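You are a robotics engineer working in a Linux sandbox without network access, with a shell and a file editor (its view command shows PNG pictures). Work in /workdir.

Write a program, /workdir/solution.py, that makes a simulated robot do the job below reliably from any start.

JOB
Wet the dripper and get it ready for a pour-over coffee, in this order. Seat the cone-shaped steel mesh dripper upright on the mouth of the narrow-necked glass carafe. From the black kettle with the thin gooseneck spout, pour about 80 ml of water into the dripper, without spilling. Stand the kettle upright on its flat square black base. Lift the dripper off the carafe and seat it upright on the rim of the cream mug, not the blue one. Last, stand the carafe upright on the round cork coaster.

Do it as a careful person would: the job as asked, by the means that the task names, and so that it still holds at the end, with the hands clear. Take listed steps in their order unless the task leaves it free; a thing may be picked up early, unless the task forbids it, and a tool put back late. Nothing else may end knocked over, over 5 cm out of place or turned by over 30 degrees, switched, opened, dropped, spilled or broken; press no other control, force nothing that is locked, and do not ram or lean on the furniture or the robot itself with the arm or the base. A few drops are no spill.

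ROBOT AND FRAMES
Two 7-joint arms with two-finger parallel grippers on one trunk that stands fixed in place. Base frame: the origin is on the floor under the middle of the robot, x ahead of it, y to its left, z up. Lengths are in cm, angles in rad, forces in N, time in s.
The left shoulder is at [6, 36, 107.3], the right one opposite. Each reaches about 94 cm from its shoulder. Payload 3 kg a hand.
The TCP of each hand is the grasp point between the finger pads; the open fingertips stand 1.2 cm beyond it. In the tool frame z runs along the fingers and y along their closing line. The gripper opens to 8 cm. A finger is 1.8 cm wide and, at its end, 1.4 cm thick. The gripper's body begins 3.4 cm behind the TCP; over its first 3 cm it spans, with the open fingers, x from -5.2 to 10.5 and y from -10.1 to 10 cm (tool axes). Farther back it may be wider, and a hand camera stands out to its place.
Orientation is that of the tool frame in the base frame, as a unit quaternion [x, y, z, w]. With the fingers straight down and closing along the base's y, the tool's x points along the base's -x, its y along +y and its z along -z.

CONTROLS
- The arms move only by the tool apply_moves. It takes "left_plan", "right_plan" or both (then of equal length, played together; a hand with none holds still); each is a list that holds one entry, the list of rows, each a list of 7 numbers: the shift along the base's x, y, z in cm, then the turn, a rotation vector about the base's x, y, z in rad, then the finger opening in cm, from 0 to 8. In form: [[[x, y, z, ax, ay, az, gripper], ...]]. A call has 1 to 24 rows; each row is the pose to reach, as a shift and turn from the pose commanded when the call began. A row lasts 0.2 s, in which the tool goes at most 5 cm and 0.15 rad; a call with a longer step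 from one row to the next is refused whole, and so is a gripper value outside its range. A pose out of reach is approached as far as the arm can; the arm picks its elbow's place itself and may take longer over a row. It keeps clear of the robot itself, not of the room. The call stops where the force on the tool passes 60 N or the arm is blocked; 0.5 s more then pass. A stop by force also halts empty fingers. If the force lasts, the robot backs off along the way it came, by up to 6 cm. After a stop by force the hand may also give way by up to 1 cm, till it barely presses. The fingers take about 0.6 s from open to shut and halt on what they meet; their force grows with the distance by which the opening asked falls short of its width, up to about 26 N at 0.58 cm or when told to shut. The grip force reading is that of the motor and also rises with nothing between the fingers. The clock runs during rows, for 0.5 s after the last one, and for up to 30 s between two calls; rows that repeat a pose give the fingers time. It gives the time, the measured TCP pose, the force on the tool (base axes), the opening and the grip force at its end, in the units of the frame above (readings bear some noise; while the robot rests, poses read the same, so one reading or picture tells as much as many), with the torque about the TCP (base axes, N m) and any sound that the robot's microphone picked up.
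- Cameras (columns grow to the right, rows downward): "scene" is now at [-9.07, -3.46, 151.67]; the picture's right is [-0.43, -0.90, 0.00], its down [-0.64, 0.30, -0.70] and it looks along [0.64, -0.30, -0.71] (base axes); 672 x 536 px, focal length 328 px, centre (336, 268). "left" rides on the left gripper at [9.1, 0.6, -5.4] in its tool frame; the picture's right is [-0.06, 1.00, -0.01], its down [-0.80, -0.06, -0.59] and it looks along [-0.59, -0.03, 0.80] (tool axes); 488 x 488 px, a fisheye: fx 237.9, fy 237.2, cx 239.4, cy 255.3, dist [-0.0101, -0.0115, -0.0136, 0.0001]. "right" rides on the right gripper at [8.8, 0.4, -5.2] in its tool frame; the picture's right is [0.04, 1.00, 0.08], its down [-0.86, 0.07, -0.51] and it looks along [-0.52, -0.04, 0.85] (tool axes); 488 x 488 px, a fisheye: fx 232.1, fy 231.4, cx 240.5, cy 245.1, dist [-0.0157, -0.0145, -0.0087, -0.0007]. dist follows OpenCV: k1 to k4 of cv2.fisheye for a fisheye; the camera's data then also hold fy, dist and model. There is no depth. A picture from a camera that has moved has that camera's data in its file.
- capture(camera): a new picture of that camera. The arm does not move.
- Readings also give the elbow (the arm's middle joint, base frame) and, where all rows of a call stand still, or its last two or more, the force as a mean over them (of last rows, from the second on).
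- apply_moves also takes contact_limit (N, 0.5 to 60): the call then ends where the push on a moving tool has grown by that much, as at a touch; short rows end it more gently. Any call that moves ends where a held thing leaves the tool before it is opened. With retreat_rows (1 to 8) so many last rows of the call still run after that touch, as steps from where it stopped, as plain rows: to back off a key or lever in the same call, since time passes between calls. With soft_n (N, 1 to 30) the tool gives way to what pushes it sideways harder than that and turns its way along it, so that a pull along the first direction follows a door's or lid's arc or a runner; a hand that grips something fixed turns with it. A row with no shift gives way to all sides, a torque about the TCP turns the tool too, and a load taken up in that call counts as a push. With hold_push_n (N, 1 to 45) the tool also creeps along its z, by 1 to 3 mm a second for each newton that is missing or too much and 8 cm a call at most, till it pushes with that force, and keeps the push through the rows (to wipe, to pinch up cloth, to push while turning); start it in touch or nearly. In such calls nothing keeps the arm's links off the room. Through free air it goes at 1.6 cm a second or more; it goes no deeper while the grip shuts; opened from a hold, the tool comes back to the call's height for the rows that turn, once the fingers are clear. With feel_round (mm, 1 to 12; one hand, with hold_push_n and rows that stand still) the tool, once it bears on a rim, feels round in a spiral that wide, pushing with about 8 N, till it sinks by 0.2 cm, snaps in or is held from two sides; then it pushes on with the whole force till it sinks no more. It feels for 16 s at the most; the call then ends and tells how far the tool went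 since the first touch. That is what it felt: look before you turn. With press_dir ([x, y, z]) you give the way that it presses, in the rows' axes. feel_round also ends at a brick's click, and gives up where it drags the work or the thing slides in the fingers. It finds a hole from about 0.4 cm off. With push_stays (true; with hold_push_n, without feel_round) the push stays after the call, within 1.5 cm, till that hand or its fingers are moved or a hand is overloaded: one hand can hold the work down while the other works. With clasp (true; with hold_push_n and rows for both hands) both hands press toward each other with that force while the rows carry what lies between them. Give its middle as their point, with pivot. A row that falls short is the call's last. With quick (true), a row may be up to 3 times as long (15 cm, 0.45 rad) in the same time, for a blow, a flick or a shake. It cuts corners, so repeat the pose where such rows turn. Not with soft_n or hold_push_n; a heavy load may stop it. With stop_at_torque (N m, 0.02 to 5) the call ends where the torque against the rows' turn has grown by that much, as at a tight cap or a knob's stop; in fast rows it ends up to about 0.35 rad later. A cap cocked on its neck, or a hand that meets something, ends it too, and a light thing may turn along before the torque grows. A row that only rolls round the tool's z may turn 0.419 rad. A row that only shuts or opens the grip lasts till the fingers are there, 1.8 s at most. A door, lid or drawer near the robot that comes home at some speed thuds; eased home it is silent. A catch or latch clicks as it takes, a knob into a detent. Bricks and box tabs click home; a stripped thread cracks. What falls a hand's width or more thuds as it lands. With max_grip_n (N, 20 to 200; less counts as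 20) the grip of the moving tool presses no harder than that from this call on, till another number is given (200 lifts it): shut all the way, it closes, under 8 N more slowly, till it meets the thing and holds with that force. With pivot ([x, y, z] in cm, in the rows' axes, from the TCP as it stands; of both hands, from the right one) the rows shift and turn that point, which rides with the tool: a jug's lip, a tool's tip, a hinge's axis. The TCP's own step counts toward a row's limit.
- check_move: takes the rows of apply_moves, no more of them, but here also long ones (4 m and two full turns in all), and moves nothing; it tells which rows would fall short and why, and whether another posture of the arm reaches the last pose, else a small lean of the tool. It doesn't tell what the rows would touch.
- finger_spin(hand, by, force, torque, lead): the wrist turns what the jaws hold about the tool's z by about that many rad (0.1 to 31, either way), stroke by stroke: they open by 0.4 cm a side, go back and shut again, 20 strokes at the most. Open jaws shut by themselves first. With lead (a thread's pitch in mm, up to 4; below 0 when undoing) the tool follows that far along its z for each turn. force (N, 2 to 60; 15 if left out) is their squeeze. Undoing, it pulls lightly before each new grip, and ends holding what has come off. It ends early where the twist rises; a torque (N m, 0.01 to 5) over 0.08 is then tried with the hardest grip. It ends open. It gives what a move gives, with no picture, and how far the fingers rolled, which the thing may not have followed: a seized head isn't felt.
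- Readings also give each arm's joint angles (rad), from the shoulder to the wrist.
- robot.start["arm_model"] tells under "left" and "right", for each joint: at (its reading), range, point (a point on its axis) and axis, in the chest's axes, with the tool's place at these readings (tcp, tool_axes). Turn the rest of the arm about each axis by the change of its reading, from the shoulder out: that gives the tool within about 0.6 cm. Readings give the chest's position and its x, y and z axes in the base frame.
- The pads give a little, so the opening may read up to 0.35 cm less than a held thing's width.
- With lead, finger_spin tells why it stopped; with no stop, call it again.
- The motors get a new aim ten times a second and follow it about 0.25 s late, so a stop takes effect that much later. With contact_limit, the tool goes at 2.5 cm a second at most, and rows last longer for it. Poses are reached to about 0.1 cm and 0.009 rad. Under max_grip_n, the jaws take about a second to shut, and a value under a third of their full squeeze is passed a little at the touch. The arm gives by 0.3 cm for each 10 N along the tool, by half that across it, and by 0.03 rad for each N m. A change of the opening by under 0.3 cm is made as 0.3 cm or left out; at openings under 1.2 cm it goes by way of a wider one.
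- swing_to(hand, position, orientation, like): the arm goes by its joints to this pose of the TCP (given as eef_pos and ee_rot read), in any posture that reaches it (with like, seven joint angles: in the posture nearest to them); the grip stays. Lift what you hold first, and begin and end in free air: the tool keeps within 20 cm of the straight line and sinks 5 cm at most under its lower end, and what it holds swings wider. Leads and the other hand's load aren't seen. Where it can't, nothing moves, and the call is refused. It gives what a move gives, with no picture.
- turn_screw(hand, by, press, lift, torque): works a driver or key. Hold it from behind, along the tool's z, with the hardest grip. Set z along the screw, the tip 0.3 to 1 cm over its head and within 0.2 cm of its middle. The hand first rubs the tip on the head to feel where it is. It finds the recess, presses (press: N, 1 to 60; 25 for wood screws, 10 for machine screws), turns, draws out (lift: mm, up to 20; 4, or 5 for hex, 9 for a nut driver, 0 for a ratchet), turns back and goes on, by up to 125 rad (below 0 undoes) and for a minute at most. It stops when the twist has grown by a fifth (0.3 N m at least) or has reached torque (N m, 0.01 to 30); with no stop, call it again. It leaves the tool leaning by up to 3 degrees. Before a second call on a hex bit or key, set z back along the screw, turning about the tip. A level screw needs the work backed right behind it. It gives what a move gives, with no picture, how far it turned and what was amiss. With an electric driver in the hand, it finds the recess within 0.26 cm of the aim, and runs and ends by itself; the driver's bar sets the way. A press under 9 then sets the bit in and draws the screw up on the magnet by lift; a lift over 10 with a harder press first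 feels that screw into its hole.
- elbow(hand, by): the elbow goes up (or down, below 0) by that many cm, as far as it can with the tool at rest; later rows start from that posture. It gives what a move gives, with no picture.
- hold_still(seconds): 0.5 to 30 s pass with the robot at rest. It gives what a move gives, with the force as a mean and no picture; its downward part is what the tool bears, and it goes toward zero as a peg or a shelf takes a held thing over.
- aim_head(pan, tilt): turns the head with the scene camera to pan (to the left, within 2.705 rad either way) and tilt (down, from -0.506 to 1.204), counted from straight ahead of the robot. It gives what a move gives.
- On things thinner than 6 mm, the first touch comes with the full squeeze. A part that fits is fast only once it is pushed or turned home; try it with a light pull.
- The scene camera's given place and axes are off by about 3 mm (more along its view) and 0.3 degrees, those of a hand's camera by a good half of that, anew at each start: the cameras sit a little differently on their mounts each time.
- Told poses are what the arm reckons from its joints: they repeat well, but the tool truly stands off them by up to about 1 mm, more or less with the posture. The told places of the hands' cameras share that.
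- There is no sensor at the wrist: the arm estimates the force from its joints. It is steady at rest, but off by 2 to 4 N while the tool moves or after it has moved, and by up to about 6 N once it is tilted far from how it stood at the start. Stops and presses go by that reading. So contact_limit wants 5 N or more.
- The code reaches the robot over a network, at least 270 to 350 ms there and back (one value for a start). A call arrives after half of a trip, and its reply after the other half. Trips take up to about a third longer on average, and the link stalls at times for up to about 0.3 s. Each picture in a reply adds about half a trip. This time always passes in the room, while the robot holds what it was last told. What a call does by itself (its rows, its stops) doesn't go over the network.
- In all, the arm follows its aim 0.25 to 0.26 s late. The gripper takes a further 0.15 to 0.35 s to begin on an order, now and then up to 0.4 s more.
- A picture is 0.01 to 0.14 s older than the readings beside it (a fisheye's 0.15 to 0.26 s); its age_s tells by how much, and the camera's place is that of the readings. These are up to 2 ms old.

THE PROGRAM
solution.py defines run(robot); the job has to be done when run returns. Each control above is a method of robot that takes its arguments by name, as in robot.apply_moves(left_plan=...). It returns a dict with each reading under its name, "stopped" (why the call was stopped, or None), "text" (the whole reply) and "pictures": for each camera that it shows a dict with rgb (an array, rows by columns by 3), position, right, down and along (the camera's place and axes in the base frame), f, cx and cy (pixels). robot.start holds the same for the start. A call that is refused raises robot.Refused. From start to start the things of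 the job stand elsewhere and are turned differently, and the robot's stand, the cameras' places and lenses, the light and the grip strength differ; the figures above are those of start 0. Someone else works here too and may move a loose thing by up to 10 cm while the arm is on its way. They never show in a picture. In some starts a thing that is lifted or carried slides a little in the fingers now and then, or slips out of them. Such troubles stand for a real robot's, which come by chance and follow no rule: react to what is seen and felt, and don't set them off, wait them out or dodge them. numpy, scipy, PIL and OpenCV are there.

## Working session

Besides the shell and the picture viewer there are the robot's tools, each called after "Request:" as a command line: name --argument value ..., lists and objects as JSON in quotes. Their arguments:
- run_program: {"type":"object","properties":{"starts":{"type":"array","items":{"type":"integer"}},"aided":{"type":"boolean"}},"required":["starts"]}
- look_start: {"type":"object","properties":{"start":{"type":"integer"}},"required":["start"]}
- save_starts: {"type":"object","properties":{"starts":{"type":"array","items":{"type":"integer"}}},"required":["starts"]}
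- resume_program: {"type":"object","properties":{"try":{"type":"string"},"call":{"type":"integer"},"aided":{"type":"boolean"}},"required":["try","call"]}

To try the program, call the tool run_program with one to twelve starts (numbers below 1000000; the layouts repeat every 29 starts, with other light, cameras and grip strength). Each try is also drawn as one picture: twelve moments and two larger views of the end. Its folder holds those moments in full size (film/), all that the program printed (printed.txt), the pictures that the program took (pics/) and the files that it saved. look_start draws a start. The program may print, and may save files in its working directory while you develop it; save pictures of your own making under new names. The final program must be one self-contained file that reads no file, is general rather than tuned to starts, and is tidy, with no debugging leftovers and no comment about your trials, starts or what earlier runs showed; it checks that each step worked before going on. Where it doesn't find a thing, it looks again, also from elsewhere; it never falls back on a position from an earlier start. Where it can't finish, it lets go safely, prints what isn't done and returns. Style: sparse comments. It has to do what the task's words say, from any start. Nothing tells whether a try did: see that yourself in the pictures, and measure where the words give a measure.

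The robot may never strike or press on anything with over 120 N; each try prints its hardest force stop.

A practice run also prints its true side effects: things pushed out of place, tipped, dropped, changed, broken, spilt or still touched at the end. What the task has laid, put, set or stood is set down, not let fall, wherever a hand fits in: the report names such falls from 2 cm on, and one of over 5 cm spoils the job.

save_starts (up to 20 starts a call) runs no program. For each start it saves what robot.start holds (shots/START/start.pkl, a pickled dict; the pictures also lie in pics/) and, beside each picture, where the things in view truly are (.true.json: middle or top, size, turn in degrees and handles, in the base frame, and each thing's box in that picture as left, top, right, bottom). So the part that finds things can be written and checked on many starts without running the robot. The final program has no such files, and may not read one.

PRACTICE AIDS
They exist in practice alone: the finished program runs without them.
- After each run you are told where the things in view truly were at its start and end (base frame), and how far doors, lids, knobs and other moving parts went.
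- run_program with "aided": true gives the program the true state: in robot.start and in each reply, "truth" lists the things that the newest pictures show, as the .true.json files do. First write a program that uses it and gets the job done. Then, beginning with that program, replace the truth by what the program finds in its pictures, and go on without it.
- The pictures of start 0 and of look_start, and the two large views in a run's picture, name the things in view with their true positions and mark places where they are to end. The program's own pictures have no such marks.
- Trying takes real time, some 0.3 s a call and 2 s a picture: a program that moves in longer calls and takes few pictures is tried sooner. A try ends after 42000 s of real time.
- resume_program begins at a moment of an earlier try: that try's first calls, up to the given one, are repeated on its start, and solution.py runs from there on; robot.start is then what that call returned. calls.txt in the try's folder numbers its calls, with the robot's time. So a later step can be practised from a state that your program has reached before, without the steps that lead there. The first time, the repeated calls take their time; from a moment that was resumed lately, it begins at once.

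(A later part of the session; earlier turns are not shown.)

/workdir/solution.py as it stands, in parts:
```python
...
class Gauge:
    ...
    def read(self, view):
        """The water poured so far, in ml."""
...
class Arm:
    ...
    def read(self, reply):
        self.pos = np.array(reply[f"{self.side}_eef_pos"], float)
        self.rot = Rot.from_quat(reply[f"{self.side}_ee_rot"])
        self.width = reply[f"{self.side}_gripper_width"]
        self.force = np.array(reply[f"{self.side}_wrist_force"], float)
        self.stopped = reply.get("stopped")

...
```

Request:
run_program --starts '[230,231,232,233,234,235,236,237,238,239,240,241]'

```text
start 230: the program ran to its end; ended at 418 s after 276 calls; force stops 0; side effects: none; picture: runs/028_start230/film.png
truly, at the start (base frame, cm): mesh coffee dripper middle [39.3, 15.3, 78.1], turned 116.0 degrees; carafe mouth top [50.1, -36.2, 91.6], turned -78.0 degrees; gooseneck kettle middle [55.6, -62.1, 81.7], turned -143.0 degrees; kettle base top [77.9, -65.6, 77.1], turned -93.0 degrees; cream mug rim top [52.5, -20.2, 84.1], turned -35.0 degrees; glass carafe middle [50.1, -36.2, 83.1], turned -78.0 degrees; coaster top [37.4, -21.9, 75.2], turned -88.0 degrees; press lever middle [66.8, -13.8, 99.2], turned to -0.0 degrees (shut 0.0, open 110.0); press piston middle [70.5, -7.5, 91.7], slid to -0.0 (shut -0.1, open 8.6); brew cylinder middle [70.3, -7.9, 90.4], turned -120.0 degrees; kettle lid middle [54.5, -62.9, 90.1], turned -143.0 degrees; filter basket middle [69.7, -5.4, 86.2], turned 111.0 degrees; lever espresso press middle [68.2, -11.6, 88.3], turned -121.0 degrees; long spoon middle [36.4, -45.0, 75.2], turned -94.0 degrees; coffee tamper middle [42.2, -53.4,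 76.9], turned -93.0 degrees; coffee leveller middle [38.9, -57.9, 76.7], turned -93.0 degrees
truly, at the end (base frame, cm): mesh coffee dripper middle [51.6, -19.0, 87.7], turned 116.0 degrees; carafe mouth top [37.3, -22.0, 92.2], turned -77.0 degrees; gooseneck kettle middle [79.3, -65.9, 84.2], turned 171.0 degrees; kettle base top [77.9, -65.6, 77.1], turned -93.0 degrees; cream mug rim top [52.5, -20.2, 84.1], turned -35.0 degrees; glass carafe middle [37.3, -22.0, 83.7], turned -77.0 degrees; press lever middle [66.8, -13.8, 99.2], turned to -0.0 degrees (shut 0.0, open 110.0)
truly, parts that move: press lever turns from 0 (shut) to 110 (open) degrees: -0 at the start, -0 to -0 on the way, -0 at the end; press piston slides from -1 (shut) to 86 (open) mm: -0 at the start, -0 to -0 on the way, -0 at the end; mill crank turns from 0 (shut) to 360 (open) degrees: -0 at the start, -0 to -0 on the way, -0 at the end; zip slider slides from 0 (shut) to 232 (open) mm: -0 at the start, -0 to -0 on the way, -0 at the end; temperature dial turns from 0 (shut) to 240 (open) degrees: 180 at the start, 180 to 180 on the way, 180 at the end; kettle switch turns from 0 (shut) to 14 (open) degrees: 0 at the start, 0 to 0 on the way, 0 at the end; grinder knob turns from 0 (shut) to 60 (open) degrees: 0 at the start, 0 to 0 on the way, 0 at the end; case lid turns from 0 (shut) to 105 (open) degrees: -0 at the start, -0 to -0 on the way, -0 at the end
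Poured about 83 ml.
Done.

start 231: the program ran to its end; ended at 440 s after 287 calls; force stops 0; side effects: none; picture: runs/028_start231/film.png
truly, at the start (base frame, cm): mesh coffee dripper middle [43.0, 9.4, 76.0], turned 147.0 degrees; carafe mouth top [51.1, -39.9, 89.1], turned -87.0 degrees; gooseneck kettle middle [58.1, -65.2, 79.4], turned -134.0 degrees; kettle base top [80.4, -68.8, 74.9], turned -91.0 degrees; cream mug rim top [54.3, -27.4, 81.7], turned -19.0 degrees; glass carafe middle [51.1, -39.9, 80.8], turned -87.0 degrees; coaster top [40.5, -31.2, 73.1], turned -78.0 degrees; press lever middle [68.3, -18.6, 96.5], turned to -0.0 degrees (shut 0.0, open 110.0); press piston middle [71.8, -12.4, 89.2], slid to -0.0 (shut -0.1, open 8.4); brew cylinder middle [71.6, -12.8, 87.9], turned -119.0 degrees; filter basket middle [70.9, -10.4, 83.8], turned 113.0 degrees; kettle lid middle [57.2, -66.2, 87.6], turned -134.0 degrees; coffee tamper middle [45.3, -57.8, 75.0], turned -91.0 degrees; coffee leveller middle [42.2, -62.1, 74.7], turned -91.0 degrees; tamping mat middle [43.7, -56.2, 72.6], turned -102.0 degrees; lever espresso press middle [69.6, -16.4, 85.8], turned -120.0 degrees
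truly, at the end (base frame, cm): mesh coffee dripper middle [53.3, -26.1, 85.2], turned 121.0 degrees; carafe mouth top [40.5, -31.2, 89.7], turned -117.0 degrees; gooseneck kettle middle [82.1, -69.1, 81.9], turned 172.0 degrees; kettle base top [80.4, -68.8, 74.9], turned -91.0 degrees; cream mug rim top [54.3, -27.4, 81.7], turned -19.0 degrees; glass carafe middle [40.5, -31.2, 81.4], turned -117.0 degrees; coaster top [40.5, -31.2, 73.1], turned -78.0 degrees; press lever middle [68.3, -18.6, 96.5], turned to -0.0 degrees (shut 0.0, open 110.0)
truly, parts that move: press lever turns from 0 (shut) to 110 (open) degrees: -0 at the start, -0 to -0 on the way, -0 at the end; press piston slides from -1 (shut) to 84 (open) mm: -0 at the start, -0 to -0 on the way, -0 at the end; mill crank turns from 0 (shut) to 360 (open) degrees: -0 at the start, -0 to -0 on the way, -0 at the end; kitchen scale tare button slides from 0 (shut) to 2 (open) mm: -0 at the start, -0 to -0 on the way, -0 at the end; zip slider slides from 0 (shut) to 226 (open) mm: 0 at the start, 0 to 0 on the way, 0 at the end; temperature dial turns from 0 (shut) to 240 (open) degrees: 180 at the start, 180 to 180 on the way, 180 at the end; kettle switch turns from 0 (shut) to 14 (open) degrees: 0 at the start, 0 to 0 on the way, 0 at the end; grinder knob turns from 0 (shut) to 60 (open) degrees: 0 at the start, 0 to 0 on the way, 0 at the end
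Poured about 82 ml.
Done.

start 232: the program ran to its end; ended at 428 s after 283 calls; force stops 0; side effects: none; picture: runs/028_start232/film.png
truly, at the start (base frame, cm): mesh coffee dripper middle [47.4, 3.0, 81.1], turned -109.0 degrees; carafe mouth top [57.2, -35.2, 95.0], turned -81.0 degrees; gooseneck kettle middle [64.9, -61.0, 84.8], turned -139.0 degrees; kettle base top [87.9, -62.9, 80.0], turned -88.0 degrees; cream mug rim top [53.7, -21.4, 87.2], turned 1.0 degrees; glass carafe middle [57.2, -35.2, 86.2], turned -81.0 degrees; coaster top [43.2, -25.3, 78.1], turned -94.0 degrees; press lever middle [72.6, -9.2, 102.8], turned to -0.0 degrees (shut 0.0, open 110.0); press piston middle [75.7, -2.4, 95.1], slid to -0.0 (shut -0.1, open 8.9); brew cylinder middle [75.6, -2.8, 93.7], turned -114.0 degrees; coaster middle [43.2, -25.3, 77.8], turned -94.0 degrees; coffee tamper middle [50.0, -53.5, 80.1], turned -88.0 degrees; tamping mat middle [48.4, -52.0, 77.6], turned -98.0 degrees; coffee leveller middle [47.3, -58.1, 79.6], turned -88.0 degrees; filter basket middle [74.7, -0.3, 89.4], turned 117.0 degrees; long spoon middle [48.4, -46.0, 78.1], turned -48.0 degrees
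truly, at the end (base frame, cm): mesh coffee dripper middle [52.5, -20.5, 90.9], turned 141.0 degrees; carafe mouth top [43.1, -25.3, 95.6], turned -112.0 degrees; gooseneck kettle middle [89.4, -62.9, 87.4], turned 177.0 degrees; kettle base top [87.9, -62.9, 80.0], turned -88.0 degrees; cream mug rim top [53.7, -21.4, 87.2], turned 1.0 degrees; glass carafe middle [43.1, -25.3, 86.9], turned -112.0 degrees; coaster top [43.2, -25.3, 78.1], turned -94.0 degrees; coffee tamper middle [50.0, -53.5, 80.1], turned -88.0 degrees; mug middle [54.4, -23.2, 82.3], turned -69.0 degrees; long spoon middle [48.4, -46.0, 78.1], turned -48.0 degrees; tamping mat middle [48.4, -52.0, 77.6], turned -98.0 degrees; coffee leveller middle [47.3, -58.1, 79.6], turned -88.0 degrees; coaster middle [43.2, -25.3, 77.8], turned -94.0 degrees
truly, parts that move: press lever turns from 0 (shut) to 110 (open) degrees: -0 at the start, -0 to -0 on the way, -0 at the end; press piston slides from -1 (shut) to 89 (open) mm: -0 at the start, -0 to -0 on the way, -0 at the end; temperature dial turns from 0 (shut) to 240 (open) degrees: 180 at the start, 180 to 180 on the way, 180 at the end; grinder knob turns from 0 (shut) to 60 (open) degrees: 0 at the start, 0 to 0 on the way, 0 at the end; kettle switch turns from 0 (shut) to 14 (open) degrees: 0 at the start, 0 to 0 on the way, 0 at the end; zip slider slides from 0 (shut) to 239 (open) mm: 0 at the start, 0 to 0 on the way, 0 at the end
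Poured about 83 ml.
Done.

start 233: the program ran to its end; ended at 448 s after 277 calls; force stops 0; side effects: none; picture: runs/028_start233/film.png
truly, at the start (base frame, cm): mesh coffee dripper middle [48.8, 8.6, 78.0], turned 88.0 degrees; carafe mouth top [59.8, -27.5, 91.2], turned -95.0 degrees; gooseneck kettle middle [67.9, -53.0, 81.5], turned -138.0 degrees; kettle base top [90.3, -52.9, 76.9], turned -85.0 degrees; cream mug rim top [56.4, -14.6, 83.8], turned -16.0 degrees; glass carafe middle [59.8, -27.5, 82.9], turned -95.0 degrees; coaster top [46.3, -17.9, 75.0], turned -102.0 degrees; press lever middle [73.8, -1.0, 98.7], turned to -0.0 degrees (shut 0.0, open 110.0); kettle lid middle [66.9, -53.9, 89.7], turned -138.0 degrees; coffee tamper middle [53.6, -45.0, 76.9], turned -85.0 degrees; coffee leveller middle [51.2, -50.1, 76.6], turned -85.0 degrees; tamping mat middle [52.1, -44.1, 74.6], turned -96.0 degrees; long spoon middle [53.7, -33.3, 74.9], turned -20.0 degrees; press piston middle [77.0, 5.4, 91.3], slid to -0.0 (shut -0.1, open 8.5); brew cylinder middle [76.8, 5.0, 90.0], turned -117.0 degrees; cream pot lid middle [70.6, -35.6, 78.2], turned -128.0 degrees
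truly, at the end (base frame, cm): mesh coffee dripper middle [56.1, -13.1, 87.3], turned 90.0 degrees; carafe mouth top [46.3, -18.0, 91.8], turned -125.0 degrees; gooseneck kettle middle [91.6, -52.9, 83.9], turned -177.0 degrees; kettle base top [90.3, -52.9, 76.9], turned -85.0 degrees; cream mug rim top [56.4, -14.6, 83.8], turned -16.0 degrees; glass carafe middle [46.3, -18.0, 83.4], turned -125.0 degrees; coaster top [46.3, -17.9, 75.0], turned -102.0 degrees
truly, parts that move: press lever turns from 0 (shut) to 110 (open) degrees: -0 at the start, -0 to -0 on the way, -0 at the end; press piston slides from -1 (shut) to 85 (open) mm: -0 at the start, -0 to -0 on the way, -0 at the end; grinder knob turns from 0 (shut) to 60 (open) degrees: 0 at the start, 0 to 0 on the way, 0 at the end; temperature dial turns from 0 (shut) to 240 (open) degrees: 180 at the start, 180 to 180 on the way, 180 at the end; kettle switch turns from 0 (shut) to 14 (open) degrees: 0 at the start, 0 to 0 on the way, 0 at the end; zip slider slides from 0 (shut) to 228 (open) mm: 0 at the start, 0 to 0 on the way, 0 at the end
Trying to seat the dripper on the carafe: the dripper is no longer where it was.
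Poured about 80 ml.
Done.

start 234: the program ran to its end; ended at 409 s after 273 calls; force stops 0; side effects: none; picture: runs/028_start234/film.png
truly, at the start (base frame, cm): mesh coffee dripper middle [36.5, 18.1, 76.2], turned -117.0 degrees; carafe mouth top [51.7, -27.2, 89.3], turned -91.0 degrees; gooseneck kettle middle [60.9, -52.0, 79.7], turned -140.0 degrees; kettle base top [83.0, -51.7, 75.2], turned -85.0 degrees; cream mug rim top [51.8, -12.9, 82.0], turned -8.0 degrees; glass carafe middle [51.7, -27.2, 81.1], turned -91.0 degrees; coaster top [38.1, -7.9, 73.3], turned -25.0 degrees; press lever middle [65.6, -3.1, 96.7], turned to -0.0 degrees (shut 0.0, open 110.0); kettle lid middle [59.8, -52.9, 87.8], turned -140.0 degrees; press piston middle [68.4, 3.5, 89.4], slid to -0.0 (shut -0.1, open 8.4); brew cylinder middle [68.3, 3.1, 88.1], turned -113.0 degrees; filter basket middle [67.4, 5.4, 84.1], turned 119.0 degrees; coaster middle [38.1, -7.9, 73.0], turned -25.0 degrees; mug middle [52.2, -14.7, 77.4], turned -78.0 degrees; lever espresso press middle [66.7, -0.7, 86.1], turned -113.0 degrees; coffee tamper middle [46.8, -44.0, 75.0], turned -85.0 degrees
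truly, at the end (base frame, cm): mesh coffee dripper middle [50.9, -11.9, 85.5], turned 120.0 degrees; carafe mouth top [38.1, -7.9, 89.9], turned -121.0 degrees; gooseneck kettle middle [84.5, -51.6, 82.1], turned -177.0 degrees; cream mug rim top [51.8, -12.9, 82.0], turned -8.0 degrees; glass carafe middle [38.1, -7.9, 81.6], turned -121.0 degrees
truly, parts that move: press lever turns from 0 (shut) to 110 (open) degrees: -0 at the start, -0 to -0 on the way, -0 at the end; press piston slides from -1 (shut) to 84 (open) mm: -0 at the start, -0 to -0 on the way, -0 at the end; grinder knob turns from 0 (shut) to 60 (open) degrees: 0 at the start, 0 to 0 on the way, 0 at the end; temperature dial turns from 0 (shut) to 240 (open) degrees: 180 at the start, 180 to 180 on the way, 180 at the end; zip slider slides from 0 (shut) to 226 (open) mm: 0 at the start, 0 to 0 on the way, 0 at the end; kitchen scale tare button slides from 0 (shut) to 2 (open) mm: -0 at the start, -0 to -0 on the way, -0 at the end; kettle switch turns from 0 (shut) to 14 (open) degrees: 0 at the start, 0 to 0 on the way, 0 at the end; case lid turns from 0 (shut) to 105 (open) degrees: -0 at the start, -0 to -0 on the way, -0 at the end
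Poured about 82 ml.
Done.

start 235: the program ran to its end; ended at 406 s after 265 calls; force stops 0; side effects: none; picture: runs/028_start235/film.png
truly, at the start (base frame, cm): mesh coffee dripper middle [37.5, 11.8, 80.1], turned 9.0 degrees; carafe mouth top [46.2, -30.2, 93.8], turned -96.0 degrees; gooseneck kettle middle [57.1, -55.5, 83.8], turned -136.0 degrees; kettle base top [79.8, -55.3, 79.1], turned -84.0 degrees; cream mug rim top [46.0, -14.0, 86.2], turned -25.0 degrees; glass carafe middle [46.2, -30.2, 85.2], turned -96.0 degrees; coaster top [34.8, -19.9, 77.1], turned -82.0 degrees; press lever middle [60.6, -5.1, 101.5], turned to -0.0 degrees (shut 0.0, open 110.0); press piston middle [63.3, 1.8, 93.9], slid to -0.0 (shut -0.1, open 8.7); brew cylinder middle [63.2, 1.4, 92.6], turned -112.0 degrees; kettle lid middle [56.0, -56.5, 92.2], turned -136.0 degrees; filter basket middle [62.2, 3.8, 88.3], turned 120.0 degrees; lever espresso press middle [61.6, -2.6, 90.4], turned -112.0 degrees; cut glass bowl middle [62.4, 1.7, 80.5], turned -84.0 degrees; coffee leveller middle [39.4, -53.5, 78.6], turned -84.0 degrees; coffee tamper middle [41.8, -47.9, 79.2], turned -84.0 degrees
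truly, at the end (base frame, cm): mesh coffee dripper middle [46.1, -12.3, 89.8], turned 90.0 degrees; carafe mouth top [34.8, -19.8, 94.4], turned -106.0 degrees; gooseneck kettle middle [81.2, -55.3, 86.3], turned -180.0 degrees; cream mug rim top [46.0, -14.0, 86.2], turned -25.0 degrees; glass carafe middle [34.8, -19.8, 85.8], turned -106.0 degrees; coaster top [34.8, -19.9, 77.1], turned -82.0 degrees; coffee tamper middle [41.8, -47.9, 79.2], turned -84.0 degrees; long spoon middle [41.2, -38.0, 77.2], turned -55.0 degrees; cream pot lid middle [57.0, -30.0, 80.4], turned -68.0 degrees; coffee leveller middle [39.4, -53.5, 78.6], turned -84.0 degrees; press lever middle [60.6, -5.1, 101.5], turned to -0.0 degrees (shut 0.0, open 110.0); tamping mat middle [40.2, -47.2, 76.6], turned -94.0 degrees
truly, parts that move: press lever turns from 0 (shut) to 110 (open) degrees: -0 at the start, -0 to -0 on the way, -0 at the end; press piston slides from -1 (shut) to 87 (open) mm: -0 at the start, -0 to -0 on the way, -0 at the end; grinder knob turns from 0 (shut) to 60 (open) degrees: 0 at the start, 0 to 0 on the way, 0 at the end; mill crank turns from 0 (shut) to 360 (open) degrees: -0 at the start, -0 to -0 on the way, -0 at the end; zip slider slides from 0 (shut) to 236 (open) mm: 0 at the start, 0 to 0 on the way, 0 at the end; kettle switch turns from 0 (shut) to 14 (open) degrees: 0 at the start, 0 to 0 on the way, 0 at the end; temperature dial turns from 0 (shut) to 240 (open) degrees: 180 at the start, 180 to 180 on the way, 180 at the end; kitchen scale tare button slides from 0 (shut) to 2 (open) mm: -0 at the start, -0 to -0 on the way, -0 at the end
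Poured about 77 ml.
Done.

start 236: the program ran to its end; ended at 410 s after 276 calls; force stops 0; side effects: none; picture: runs/028_start236/film.png
truly, at the start (base frame, cm): mesh coffee dripper middle [39.5, -3.5, 77.8], turned 27.0 degrees; carafe mouth top [45.3, -42.4, 91.3], turned -97.0 degrees; gooseneck kettle middle [47.6, -70.8, 81.4], turned -149.0 degrees; kettle base top [70.4, -75.1, 76.8], turned -97.0 degrees; cream mug rim top [45.0, -31.2, 83.7], turned -44.0 degrees; glass carafe middle [45.3, -42.4, 82.8], turned -97.0 degrees; coaster top [32.9, -30.6, 74.8], turned -91.0 degrees; press lever middle [62.8, -22.7, 98.9], turned to -0.0 degrees (shut 0.0, open 110.0); press piston middle [67.0, -16.7, 91.4], slid to -0.0 (shut -0.1, open 8.6); kettle lid middle [46.4, -71.6, 89.7], turned -149.0 degrees; brew cylinder middle [66.7, -17.1, 90.0], turned -124.0 degrees; filter basket middle [66.3, -14.5, 85.9], turned 107.0 degrees; coffee tamper middle [35.6, -60.7, 76.9], turned -97.0 degrees; long spoon middle [35.1, -52.7, 74.9], turned -57.0 degrees; coffee leveller middle [32.0, -64.8, 76.5], turned -97.0 degrees; lever espresso press middle [64.4, -20.6, 87.9], turned -125.0 degrees
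truly, at the end (base frame, cm): mesh coffee dripper middle [45.5, -29.6, 87.3], turned 77.0 degrees; carafe mouth top [32.9, -30.7, 91.9], turned -107.0 degrees; gooseneck kettle middle [72.0, -75.7, 83.9], turned 162.0 degrees; cream mug rim top [45.0, -31.1, 83.7], turned -44.0 degrees; glass carafe middle [32.9, -30.7, 83.4], turned -107.0 degrees; press lever middle [62.8, -22.7, 98.9], turned to -0.0 degrees (shut 0.0, open 110.0); mug middle [44.3, -32.8, 79.0], turned -114.0 degrees; press piston middle [67.0, -16.7, 91.4], slid to -0.0 (shut -0.1, open 8.6)
truly, parts that move: press lever turns from 0 (shut) to 110 (open) degrees: -0 at the start, -0 to -0 on the way, -0 at the end; press piston slides from -1 (shut) to 86 (open) mm: -0 at the start, -0 to -0 on the way, -0 at the end; mill crank turns from 0 (shut) to 360 (open) degrees: -0 at the start, -0 to -0 on the way, -0 at the end; kitchen scale tare button slides from 0 (shut) to 2 (open) mm: -0 at the start, -0 to -0 on the way, -0 at the end; case lid turns from 0 (shut) to 105 (open) degrees: -0 at the start, -0 to -0 on the way, -0 at the end; zip slider slides from 0 (shut) to 232 (open) mm: 0 at the start, 0 to 0 on the way, 0 at the end; kettle switch turns from 0 (shut) to 14 (open) degrees: 0 at the start, 0 to 0 on the way, 0 at the end; temperature dial turns from 0 (shut) to 240 (open) degrees: 180 at the start, 180 to 180 on the way, 180 at the end
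Poured about 82 ml.
Done.

start 237: the program ran to its end; ended at 413 s after 273 calls; force stops 0; side effects: none; picture: runs/028_start237/film.png
truly, at the start (base frame, cm): mesh coffee dripper middle [40.5, 6.4, 76.3], turned -136.0 degrees; carafe mouth top [52.2, -35.5, 89.5], turned -80.0 degrees; gooseneck kettle middle [61.7, -59.8, 79.9], turned -130.0 degrees; kettle base top [83.7, -62.1, 75.3], turned -86.0 degrees; cream mug rim top [53.0, -21.9, 82.2], turned -18.0 degrees; glass carafe middle [52.2, -35.5, 81.2], turned -80.0 degrees; coaster top [38.9, -29.1, 73.4], turned 99.0 degrees; kettle lid middle [60.8, -60.9, 88.0], turned -130.0 degrees; coffee tamper middle [47.3, -53.8, 75.4], turned -86.0 degrees; coffee leveller middle [44.9, -58.8, 75.0], turned -86.0 degrees; tamping mat middle [45.9, -52.8, 73.0], turned -96.0 degrees; long spoon middle [47.6, -45.3, 73.5], turned -66.0 degrees; coaster middle [38.9, -29.1, 73.1], turned 99.0 degrees; press lever middle [67.0, -13.0, 96.9], turned to -0.0 degrees (shut 0.0, open 110.0); mug middle [53.1, -23.8, 77.5], turned -88.0 degrees; used tissue middle [41.5, -68.5, 73.7], its own corners [[48.2, -68.5, 73.2], [41.1, -63.7, 73.7], [35.0, -68.2, 72.9], [41.8, -72.9, 74.1]], 70% lying open
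truly, at the end (base frame, cm): mesh coffee dripper middle [51.9, -20.9, 85.7], turned 135.0 degrees; carafe mouth top [38.8, -29.2, 90.1], turned -90.0 degrees; gooseneck kettle middle [85.1, -62.1, 82.3], turned 176.0 degrees; cream mug rim top [53.0, -21.9, 82.2], turned -18.0 degrees; glass carafe middle [38.8, -29.2, 81.8], turned -90.0 degrees; coaster top [38.9, -29.1, 73.4], turned 99.0 degrees; press lever middle [67.0, -13.0, 96.9], turned to -0.0 degrees (shut 0.0, open 110.0)
truly, parts that move: press lever turns from 0 (shut) to 110 (open) degrees: -0 at the start, -0 to -0 on the way, -0 at the end; press piston slides from -1 (shut) to 84 (open) mm: -0 at the start, -0 to -0 on the way, -0 at the end; mill crank turns from 0 (shut) to 360 (open) degrees: -0 at the start, -0 to -0 on the way, -0 at the end; zip slider slides from 0 (shut) to 227 (open) mm: 0 at the start, 0 to 0 on the way, 0 at the end; temperature dial turns from 0 (shut) to 240 (open) degrees: 180 at the start, 180 to 180 on the way, 180 at the end; grinder knob turns from 0 (shut) to 60 (open) degrees: 0 at the start, 0 to 0 on the way, 0 at the end; kitchen scale tare button slides from 0 (shut) to 2 (open) mm: -0 at the start, -0 to -0 on the way, -0 at the end; kettle switch turns from 0 (shut) to 14 (open) degrees: 0 at the start, 0 to 0 on the way, 0 at the end
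Poured about 84 ml.
Done.

start 238: the program ran to its end; ended at 419 s after 279 calls; force stops 0; side effects: none; picture: runs/028_start238/film.png
truly, at the start (base frame, cm): mesh coffee dripper middle [44.7, -6.4, 78.7], turned 3.0 degrees; carafe mouth top [53.7, -35.3, 92.2], turned -86.0 degrees; gooseneck kettle middle [59.9, -61.7, 82.3], turned -143.0 degrees; kettle base top [82.5, -64.4, 77.7], turned -92.0 degrees; cream mug rim top [53.0, -19.8, 84.6], turned -7.0 degrees; glass carafe middle [53.7, -35.3, 83.7], turned -86.0 degrees; coaster top [42.6, -27.1, 75.7], turned -25.0 degrees; kettle lid middle [58.8, -62.6, 90.6], turned -143.0 degrees; press lever middle [70.4, -12.8, 99.8], turned to -0.0 degrees (shut 0.0, open 110.0); mug middle [53.4, -21.6, 79.9], turned -77.0 degrees; coffee leveller middle [43.4, -57.3, 77.3], turned -92.0 degrees
truly, at the end (base frame, cm): mesh coffee dripper middle [53.6, -18.6, 88.2], turned 64.0 degrees; carafe mouth top [42.5, -27.2, 92.8], turned -96.0 degrees; gooseneck kettle middle [83.8, -64.7, 84.8], turned 174.0 degrees; kettle base top [82.5, -64.4, 77.7], turned -92.0 degrees; cream mug rim top [53.0, -19.8, 84.6], turned -7.0 degrees; glass carafe middle [42.5, -27.2, 84.3], turned -96.0 degrees; coaster top [42.6, -27.1, 75.7], turned -25.0 degrees; press lever middle [70.4, -12.8, 99.8], turned to -0.0 degrees (shut 0.0, open 110.0); coffee tamper middle [46.5, -52.4, 77.7], turned -92.0 degrees
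truly, parts that move: press lever turns from 0 (shut) to 110 (open) degrees: -0 at the start, -0 to -0 on the way, -0 at the end; press piston slides from -1 (shut) to 86 (open) mm: -0 at the start, -0 to -0 on the way, -0 at the end; zip slider slides from 0 (shut) to 232 (open) mm: 0 at the start, 0 to 0 on the way, 0 at the end; temperature dial turns from 0 (shut) to 240 (open) degrees: 180 at the start, 180 to 180 on the way, 180 at the end; grinder knob turns from 0 (shut) to 60 (open) degrees: 0 at the start, 0 to 0 on the way, 0 at the end; kettle switch turns from 0 (shut) to 14 (open) degrees: 0 at the start, 0 to 0 on the way, 0 at the end; case lid turns from 0 (shut) to 105 (open) degrees: -0 at the start, -0 to -0 on the way, -0 at the end
Poured about 74 ml.
Done.

start 239: the program ran to its end; ended at 443 s after 288 calls; force stops 0; side effects: none; picture: runs/028_start239/film.png
truly, at the start (base frame, cm): mesh coffee dripper middle [42.4, 12.5, 77.6], turned -137.0 degrees; carafe mouth top [52.9, -30.0, 90.8], turned -80.0 degrees; gooseneck kettle middle [62.8, -55.0, 81.1], turned -136.0 degrees; kettle base top [84.8, -56.4, 76.6], turned -86.0 degrees; cream mug rim top [52.7, -15.6, 83.4], turned -12.0 degrees; glass carafe middle [52.9, -30.0, 82.5], turned -80.0 degrees; coaster top [41.6, -17.8, 74.7], turned -32.0 degrees; press lever middle [68.4, -7.2, 98.2], turned to -0.0 degrees (shut 0.0, open 110.0); press piston middle [71.3, -0.7, 90.9], slid to -0.0 (shut -0.1, open 8.4); brew cylinder middle [71.2, -1.0, 89.6], turned -114.0 degrees; kettle lid middle [61.8, -56.0, 89.3], turned -136.0 degrees; coffee tamper middle [48.6, -47.8, 76.5], turned -86.0 degrees; coffee leveller middle [46.0, -53.1, 76.4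], turned -86.0 degrees; filter basket middle [70.3, 1.4, 85.5], turned 117.0 degrees; tamping mat middle [47.0, -46.9, 74.2], turned -97.0 degrees; long spoon middle [49.5, -39.2, 74.7], turned -25.0 degrees
truly, at the end (base frame, cm): mesh coffee dripper middle [51.6, -14.7, 86.9], turned 140.0 degrees; carafe mouth top [41.6, -17.9, 91.4], turned -90.0 degrees; gooseneck kettle middle [86.2, -56.3, 83.6], turned -179.0 degrees; cream mug rim top [52.7, -15.6, 83.4], turned -12.0 degrees; glass carafe middle [41.6, -17.9, 83.1], turned -90.0 degrees; coaster top [41.6, -17.8, 74.7], turned -32.0 degrees
truly, parts that move: press lever turns from 0 (shut) to 110 (open) degrees: -0 at the start, -0 to -0 on the way, -0 at the end; press piston slides from -1 (shut) to 84 (open) mm: -0 at the start, -0 to -0 on the way, -0 at the end; mill crank turns from 0 (shut) to 360 (open) degrees: -0 at the start, -0 to -0 on the way, -0 at the end; zip slider slides from 0 (shut) to 227 (open) mm: 0 at the start, 0 to 0 on the way, 0 at the end; grinder knob turns from 0 (shut) to 60 (open) degrees: 0 at the start, 0 to 0 on the way, 0 at the end; temperature dial turns from 0 (shut) to 240 (open) degrees: 180 at the start, 180 to 180 on the way, 180 at the end; kitchen scale tare button slides from 0 (shut) to 2 (open) mm: -0 at the start, -0 to -0 on the way, -0 at the end; kettle switch turns from 0 (shut) to 14 (open) degrees: 0 at the start, 0 to 0 on the way, 0 at the end
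Trying to seat the dripper on the carafe: the dripper is no longer where it was.
Poured about 83 ml.
Done.

start 240: the program ran to its end; ended at 403 s after 264 calls; force stops 0; side effects: none; picture: runs/028_start240/film.png
truly, at the start (base frame, cm): mesh coffee dripper middle [41.3, 7.8, 76.5], turned -10.0 degrees; carafe mouth top [47.2, -38.2, 89.7], turned -112.0 degrees; gooseneck kettle middle [53.9, -63.6, 80.0], turned -145.0 degrees; kettle base top [74.8, -67.5, 75.4], turned -93.0 degrees; cream mug rim top [40.8, -9.9, 82.3], turned -65.0 degrees; glass carafe middle [47.2, -38.2, 81.4], turned -112.0 degrees; coaster top [36.0, -28.7, 73.6], turned -75.0 degrees; press lever middle [63.9, -16.6, 97.2], turned to -0.0 degrees (shut 0.0, open 110.0); mug middle [39.5, -11.2, 77.6], turned -135.0 degrees; press piston middle [67.5, -10.4, 89.8], slid to -0.0 (shut -0.1, open 8.5); kettle lid middle [52.7, -64.4, 88.2], turned -145.0 degrees; brew cylinder middle [67.3, -10.7, 88.5], turned -120.0 degrees; coffee tamper middle [39.6, -55.1, 75.5], turned -93.0 degrees
truly, at the end (base frame, cm): mesh coffee dripper middle [40.4, -8.3, 85.8], turned 107.0 degrees; carafe mouth top [35.9, -28.6, 90.3], turned -112.0 degrees; gooseneck kettle middle [76.6, -67.7, 82.5], turned 170.0 degrees; cream mug rim top [40.8, -9.9, 82.3], turned -65.0 degrees; glass carafe middle [35.9, -28.6, 82.0], turned -112.0 degrees; coaster top [36.0, -28.7, 73.6], turned -75.0 degrees; press lever middle [63.9, -16.6, 97.2], turned to -0.0 degrees (shut 0.0, open 110.0)
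truly, parts that move: press lever turns from 0 (shut) to 110 (open) degrees: -0 at the start, -0 to -0 on the way, -0 at the end; press piston slides from -1 (shut) to 85 (open) mm: -0 at the start, -0 to -0 on the way, -0 at the end; mill crank turns from 0 (shut) to 360 (open) degrees: -0 at the start, -0 to -0 on the way, -0 at the end; zip slider slides from 0 (shut) to 228 (open) mm: 0 at the start, 0 to 0 on the way, 0 at the end; case lid turns from 0 (shut) to 105 (open) degrees: -0 at the start, -0 to -0 on the way, -0 at the end; temperature dial turns from 0 (shut) to 240 (open) degrees: 180 at the start, 180 to 180 on the way, 180 at the end; kettle switch turns from 0 (shut) to 14 (open) degrees: 0 at the start, 0 to 0 on the way, 0 at the end; grinder knob turns from 0 (shut) to 60 (open) degrees: 0 at the start, 0 to 0 on the way, 0 at the end
Poured about 83 ml.
Done.

start 241: the program ran to its end; ended at 417 s after 274 calls; force stops 0; side effects: none; picture: runs/028_start241/film.png
truly, at the start (base frame, cm): mesh coffee dripper middle [46.9, 8.0, 76.4], turned 88.0 degrees; carafe mouth top [56.2, -34.2, 89.5], turned -100.0 degrees; gooseneck kettle middle [64.8, -60.5, 79.9], turned -152.0 degrees; kettle base top [86.1, -60.8, 75.3], turned -86.0 degrees; cream mug rim top [53.1, -22.1, 82.2], turned -8.0 degrees; glass carafe middle [56.2, -34.2, 81.2], turned -100.0 degrees; coaster top [43.5, -26.5, 73.4], turned -90.0 degrees; press lever middle [69.8, -11.6, 97.0], turned to -0.0 degrees (shut 0.0, open 110.0); press piston middle [72.7, -5.1, 89.6], slid to -0.0 (shut -0.1, open 8.4); kettle lid middle [63.5, -61.1, 88.0], turned -152.0 degrees; brew cylinder middle [72.6, -5.5, 88.3], turned -114.0 degrees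; coffee leveller middle [47.4, -57.4, 75.1], turned -86.0 degrees; coffee tamper middle [49.9, -52.2, 75.3], turned -86.0 degrees; filter basket middle [71.7, -3.1, 84.2], turned 117.0 degrees; tamping mat middle [48.4, -51.3, 73.0], turned -97.0 degrees; used tissue middle [43.9, -66.9, 73.7], its own corners [[50.6, -66.9, 73.2], [43.5, -62.1, 73.7], [37.4, -66.5, 72.9], [44.2, -71.3, 74.1]], 70% lying open
truly, at the end (base frame, cm): mesh coffee dripper middle [53.2, -20.6, 85.7], turned 90.0 degrees; carafe mouth top [43.5, -26.5, 90.1], turned -109.0 degrees; gooseneck kettle middle [87.7, -61.0, 82.3], turned 177.0 degrees; kettle base top [86.1, -60.8, 75.3], turned -86.0 degrees; cream mug rim top [53.1, -22.1, 82.2], turned -8.0 degrees; glass carafe middle [43.5, -26.5, 81.8], turned -109.0 degrees; coaster top [43.5, -26.5, 73.5], turned -90.0 degrees
truly, parts that move: press lever turns from 0 (shut) to 110 (open) degrees: -0 at the start, -0 to -0 on the way, -0 at the end; press piston slides from -1 (shut) to 84 (open) mm: -0 at the start, -0 to -0 on the way, -0 at the end; mill crank turns from 0 (shut) to 360 (open) degrees: -0 at the start, -0 to -0 on the way, -0 at the end; zip slider slides from 0 (shut) to 227 (open) mm: 0 at the start, 0 to 0 on the way, 0 at the end; temperature dial turns from 0 (shut) to 240 (open) degrees: 180 at the start, 180 to 180 on the way, 180 at the end; grinder knob turns from 0 (shut) to 60 (open) degrees: 0 at the start, 0 to 0 on the way, 0 at the end; kitchen scale tare button slides from 0 (shut) to 2 (open) mm: -0 at the start, -0 to -0 on the way, -0 at the end; kettle switch turns from 0 (shut) to 14 (open) degrees: -0 at the start, -0 to -0 on the way, 0 at the end
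Poured about 86 ml.
Done.
```

```bash
cd /workdir; cmp solution.py runs/028_start241/solution.py && echo same; ls runs/028_start230/pics | sed -n '100,104p'; python - <<'E'
import glob,cv2,numpy as np
tiles=[]
for d in sorted(glob.glob('runs/028_*')):
    L=sorted(glob.glob(d+'/pics/*left*.png')); R=sorted(glob.glob(d+'/pics/*right*.png')); F=sorted(glob.glob(d+'/film/*.png'))
    def crop(f): return cv2.resize(cv2.imread(f)[10:330,160:320],(135,270),interpolation=cv2.INTER_AREA)
    end=cv2.resize(cv2.imread(R[-1])[20:380,64:424],(270,270),interpolation=cv2.INTER_AREA)
    t=np.hstack([crop(L[4]),crop(L[-12]),crop(L[-1]),end]); cv2.putText(t,d[-3:],(3,14),0,.5,(0,255,255)); tiles.append(t)
for k in (0,1): cv2.imwrite(f'pics/check{k}.png',np.vstack([np.hstack(tiles[i:i+2]) for i in range(6*k,6*k+6,2)]))
E
```

```text
same
141_left.png
143_left.json
143_left.png
145_left.json
145_left.png
```

View /workdir/pics/check0.png

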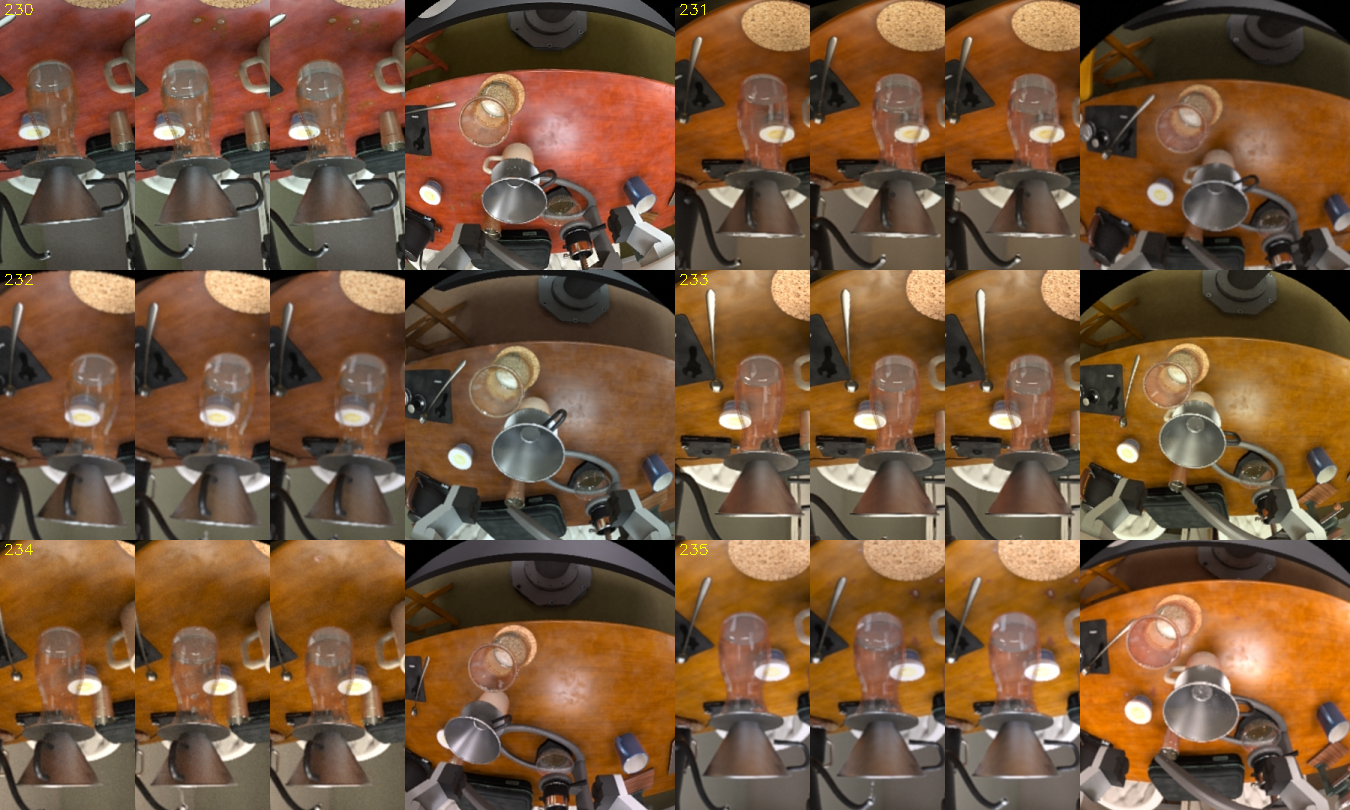

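View /workdir/pics/check1.png

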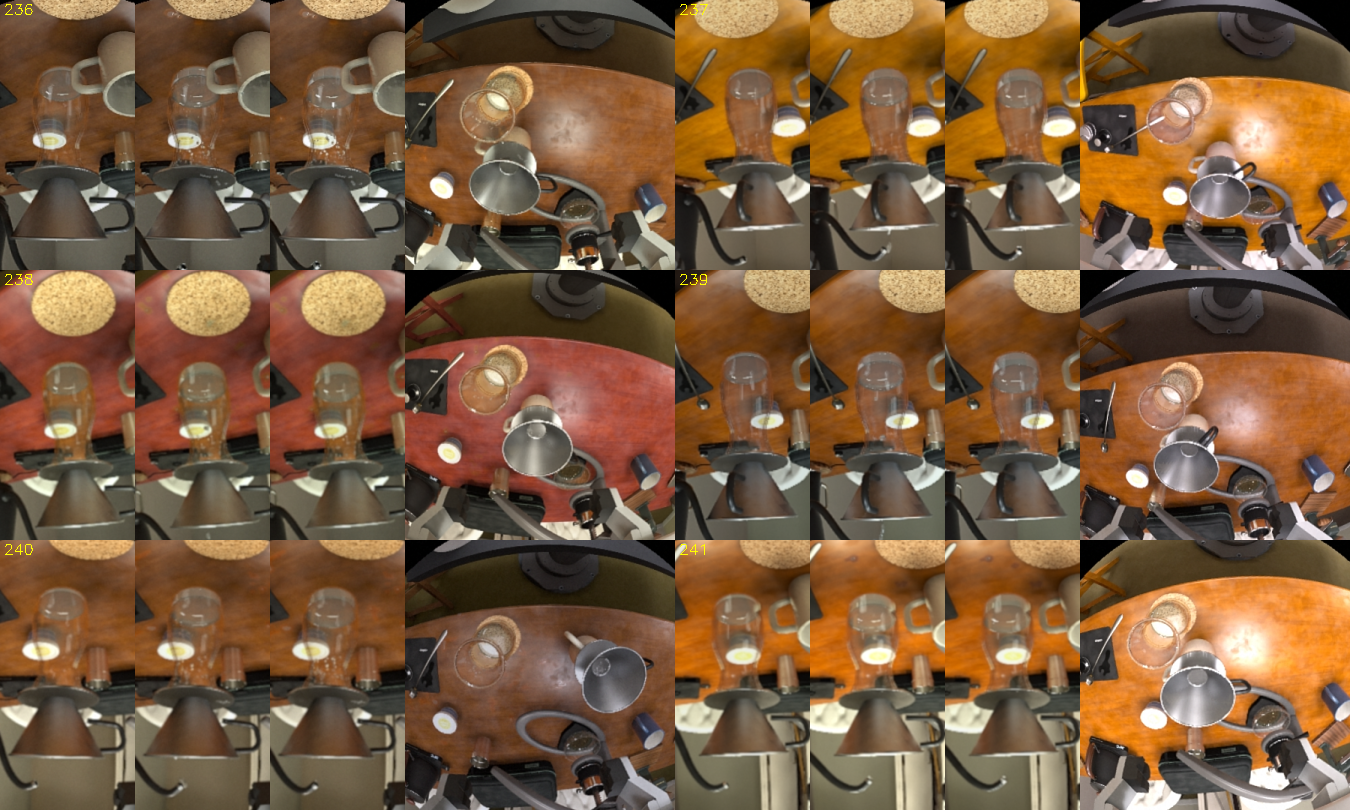

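```bash
cd /workdir && cmp solution.py final_v3.py && echo same && python3 -c "import ast;ast.parse(open('solution.py').read());print('parses')" && wc -l solution.py && grep -nE "open\(|truth|imwrite|np\.(save|load)|pickle" solution.py; ls runs | tail -3; for f in $(find runs/028* -name printed.txt | sort); do echo "== $f"; cat $f; done
```

```text
same
parses
1429 solution.py
028_start239
028_start240
028_start241
== runs/028_start230/printed.txt
Poured about 83 ml.
Done.
== runs/028_start231/printed.txt
Poured about 82 ml.
Done.
== runs/028_start232/printed.txt
Poured about 83 ml.
Done.
== runs/028_start233/printed.txt
Trying to seat the dripper on the carafe: the dripper is no longer where it was.
Poured about 80 ml.
Done.
== runs/028_start234/printed.txt
Poured about 82 ml.
Done.
== runs/028_start235/printed.txt
Poured about 77 ml.
Done.
== runs/028_start236/printed.txt
Poured about 82 ml.
Done.
== runs/028_start237/printed.txt
Poured about 84 ml.
Done.
== runs/028_start238/printed.txt
Poured about 74 ml.
Done.
== runs/028_start239/printed.txt
Trying to seat the dripper on the carafe: the dripper is no longer where it was.
Poured about 83 ml.
Done.
== runs/028_start240/printed.txt
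Poured about 83 ml.
Done.
== runs/028_start241/printed.txt
Poured about 86 ml.
Done.
```

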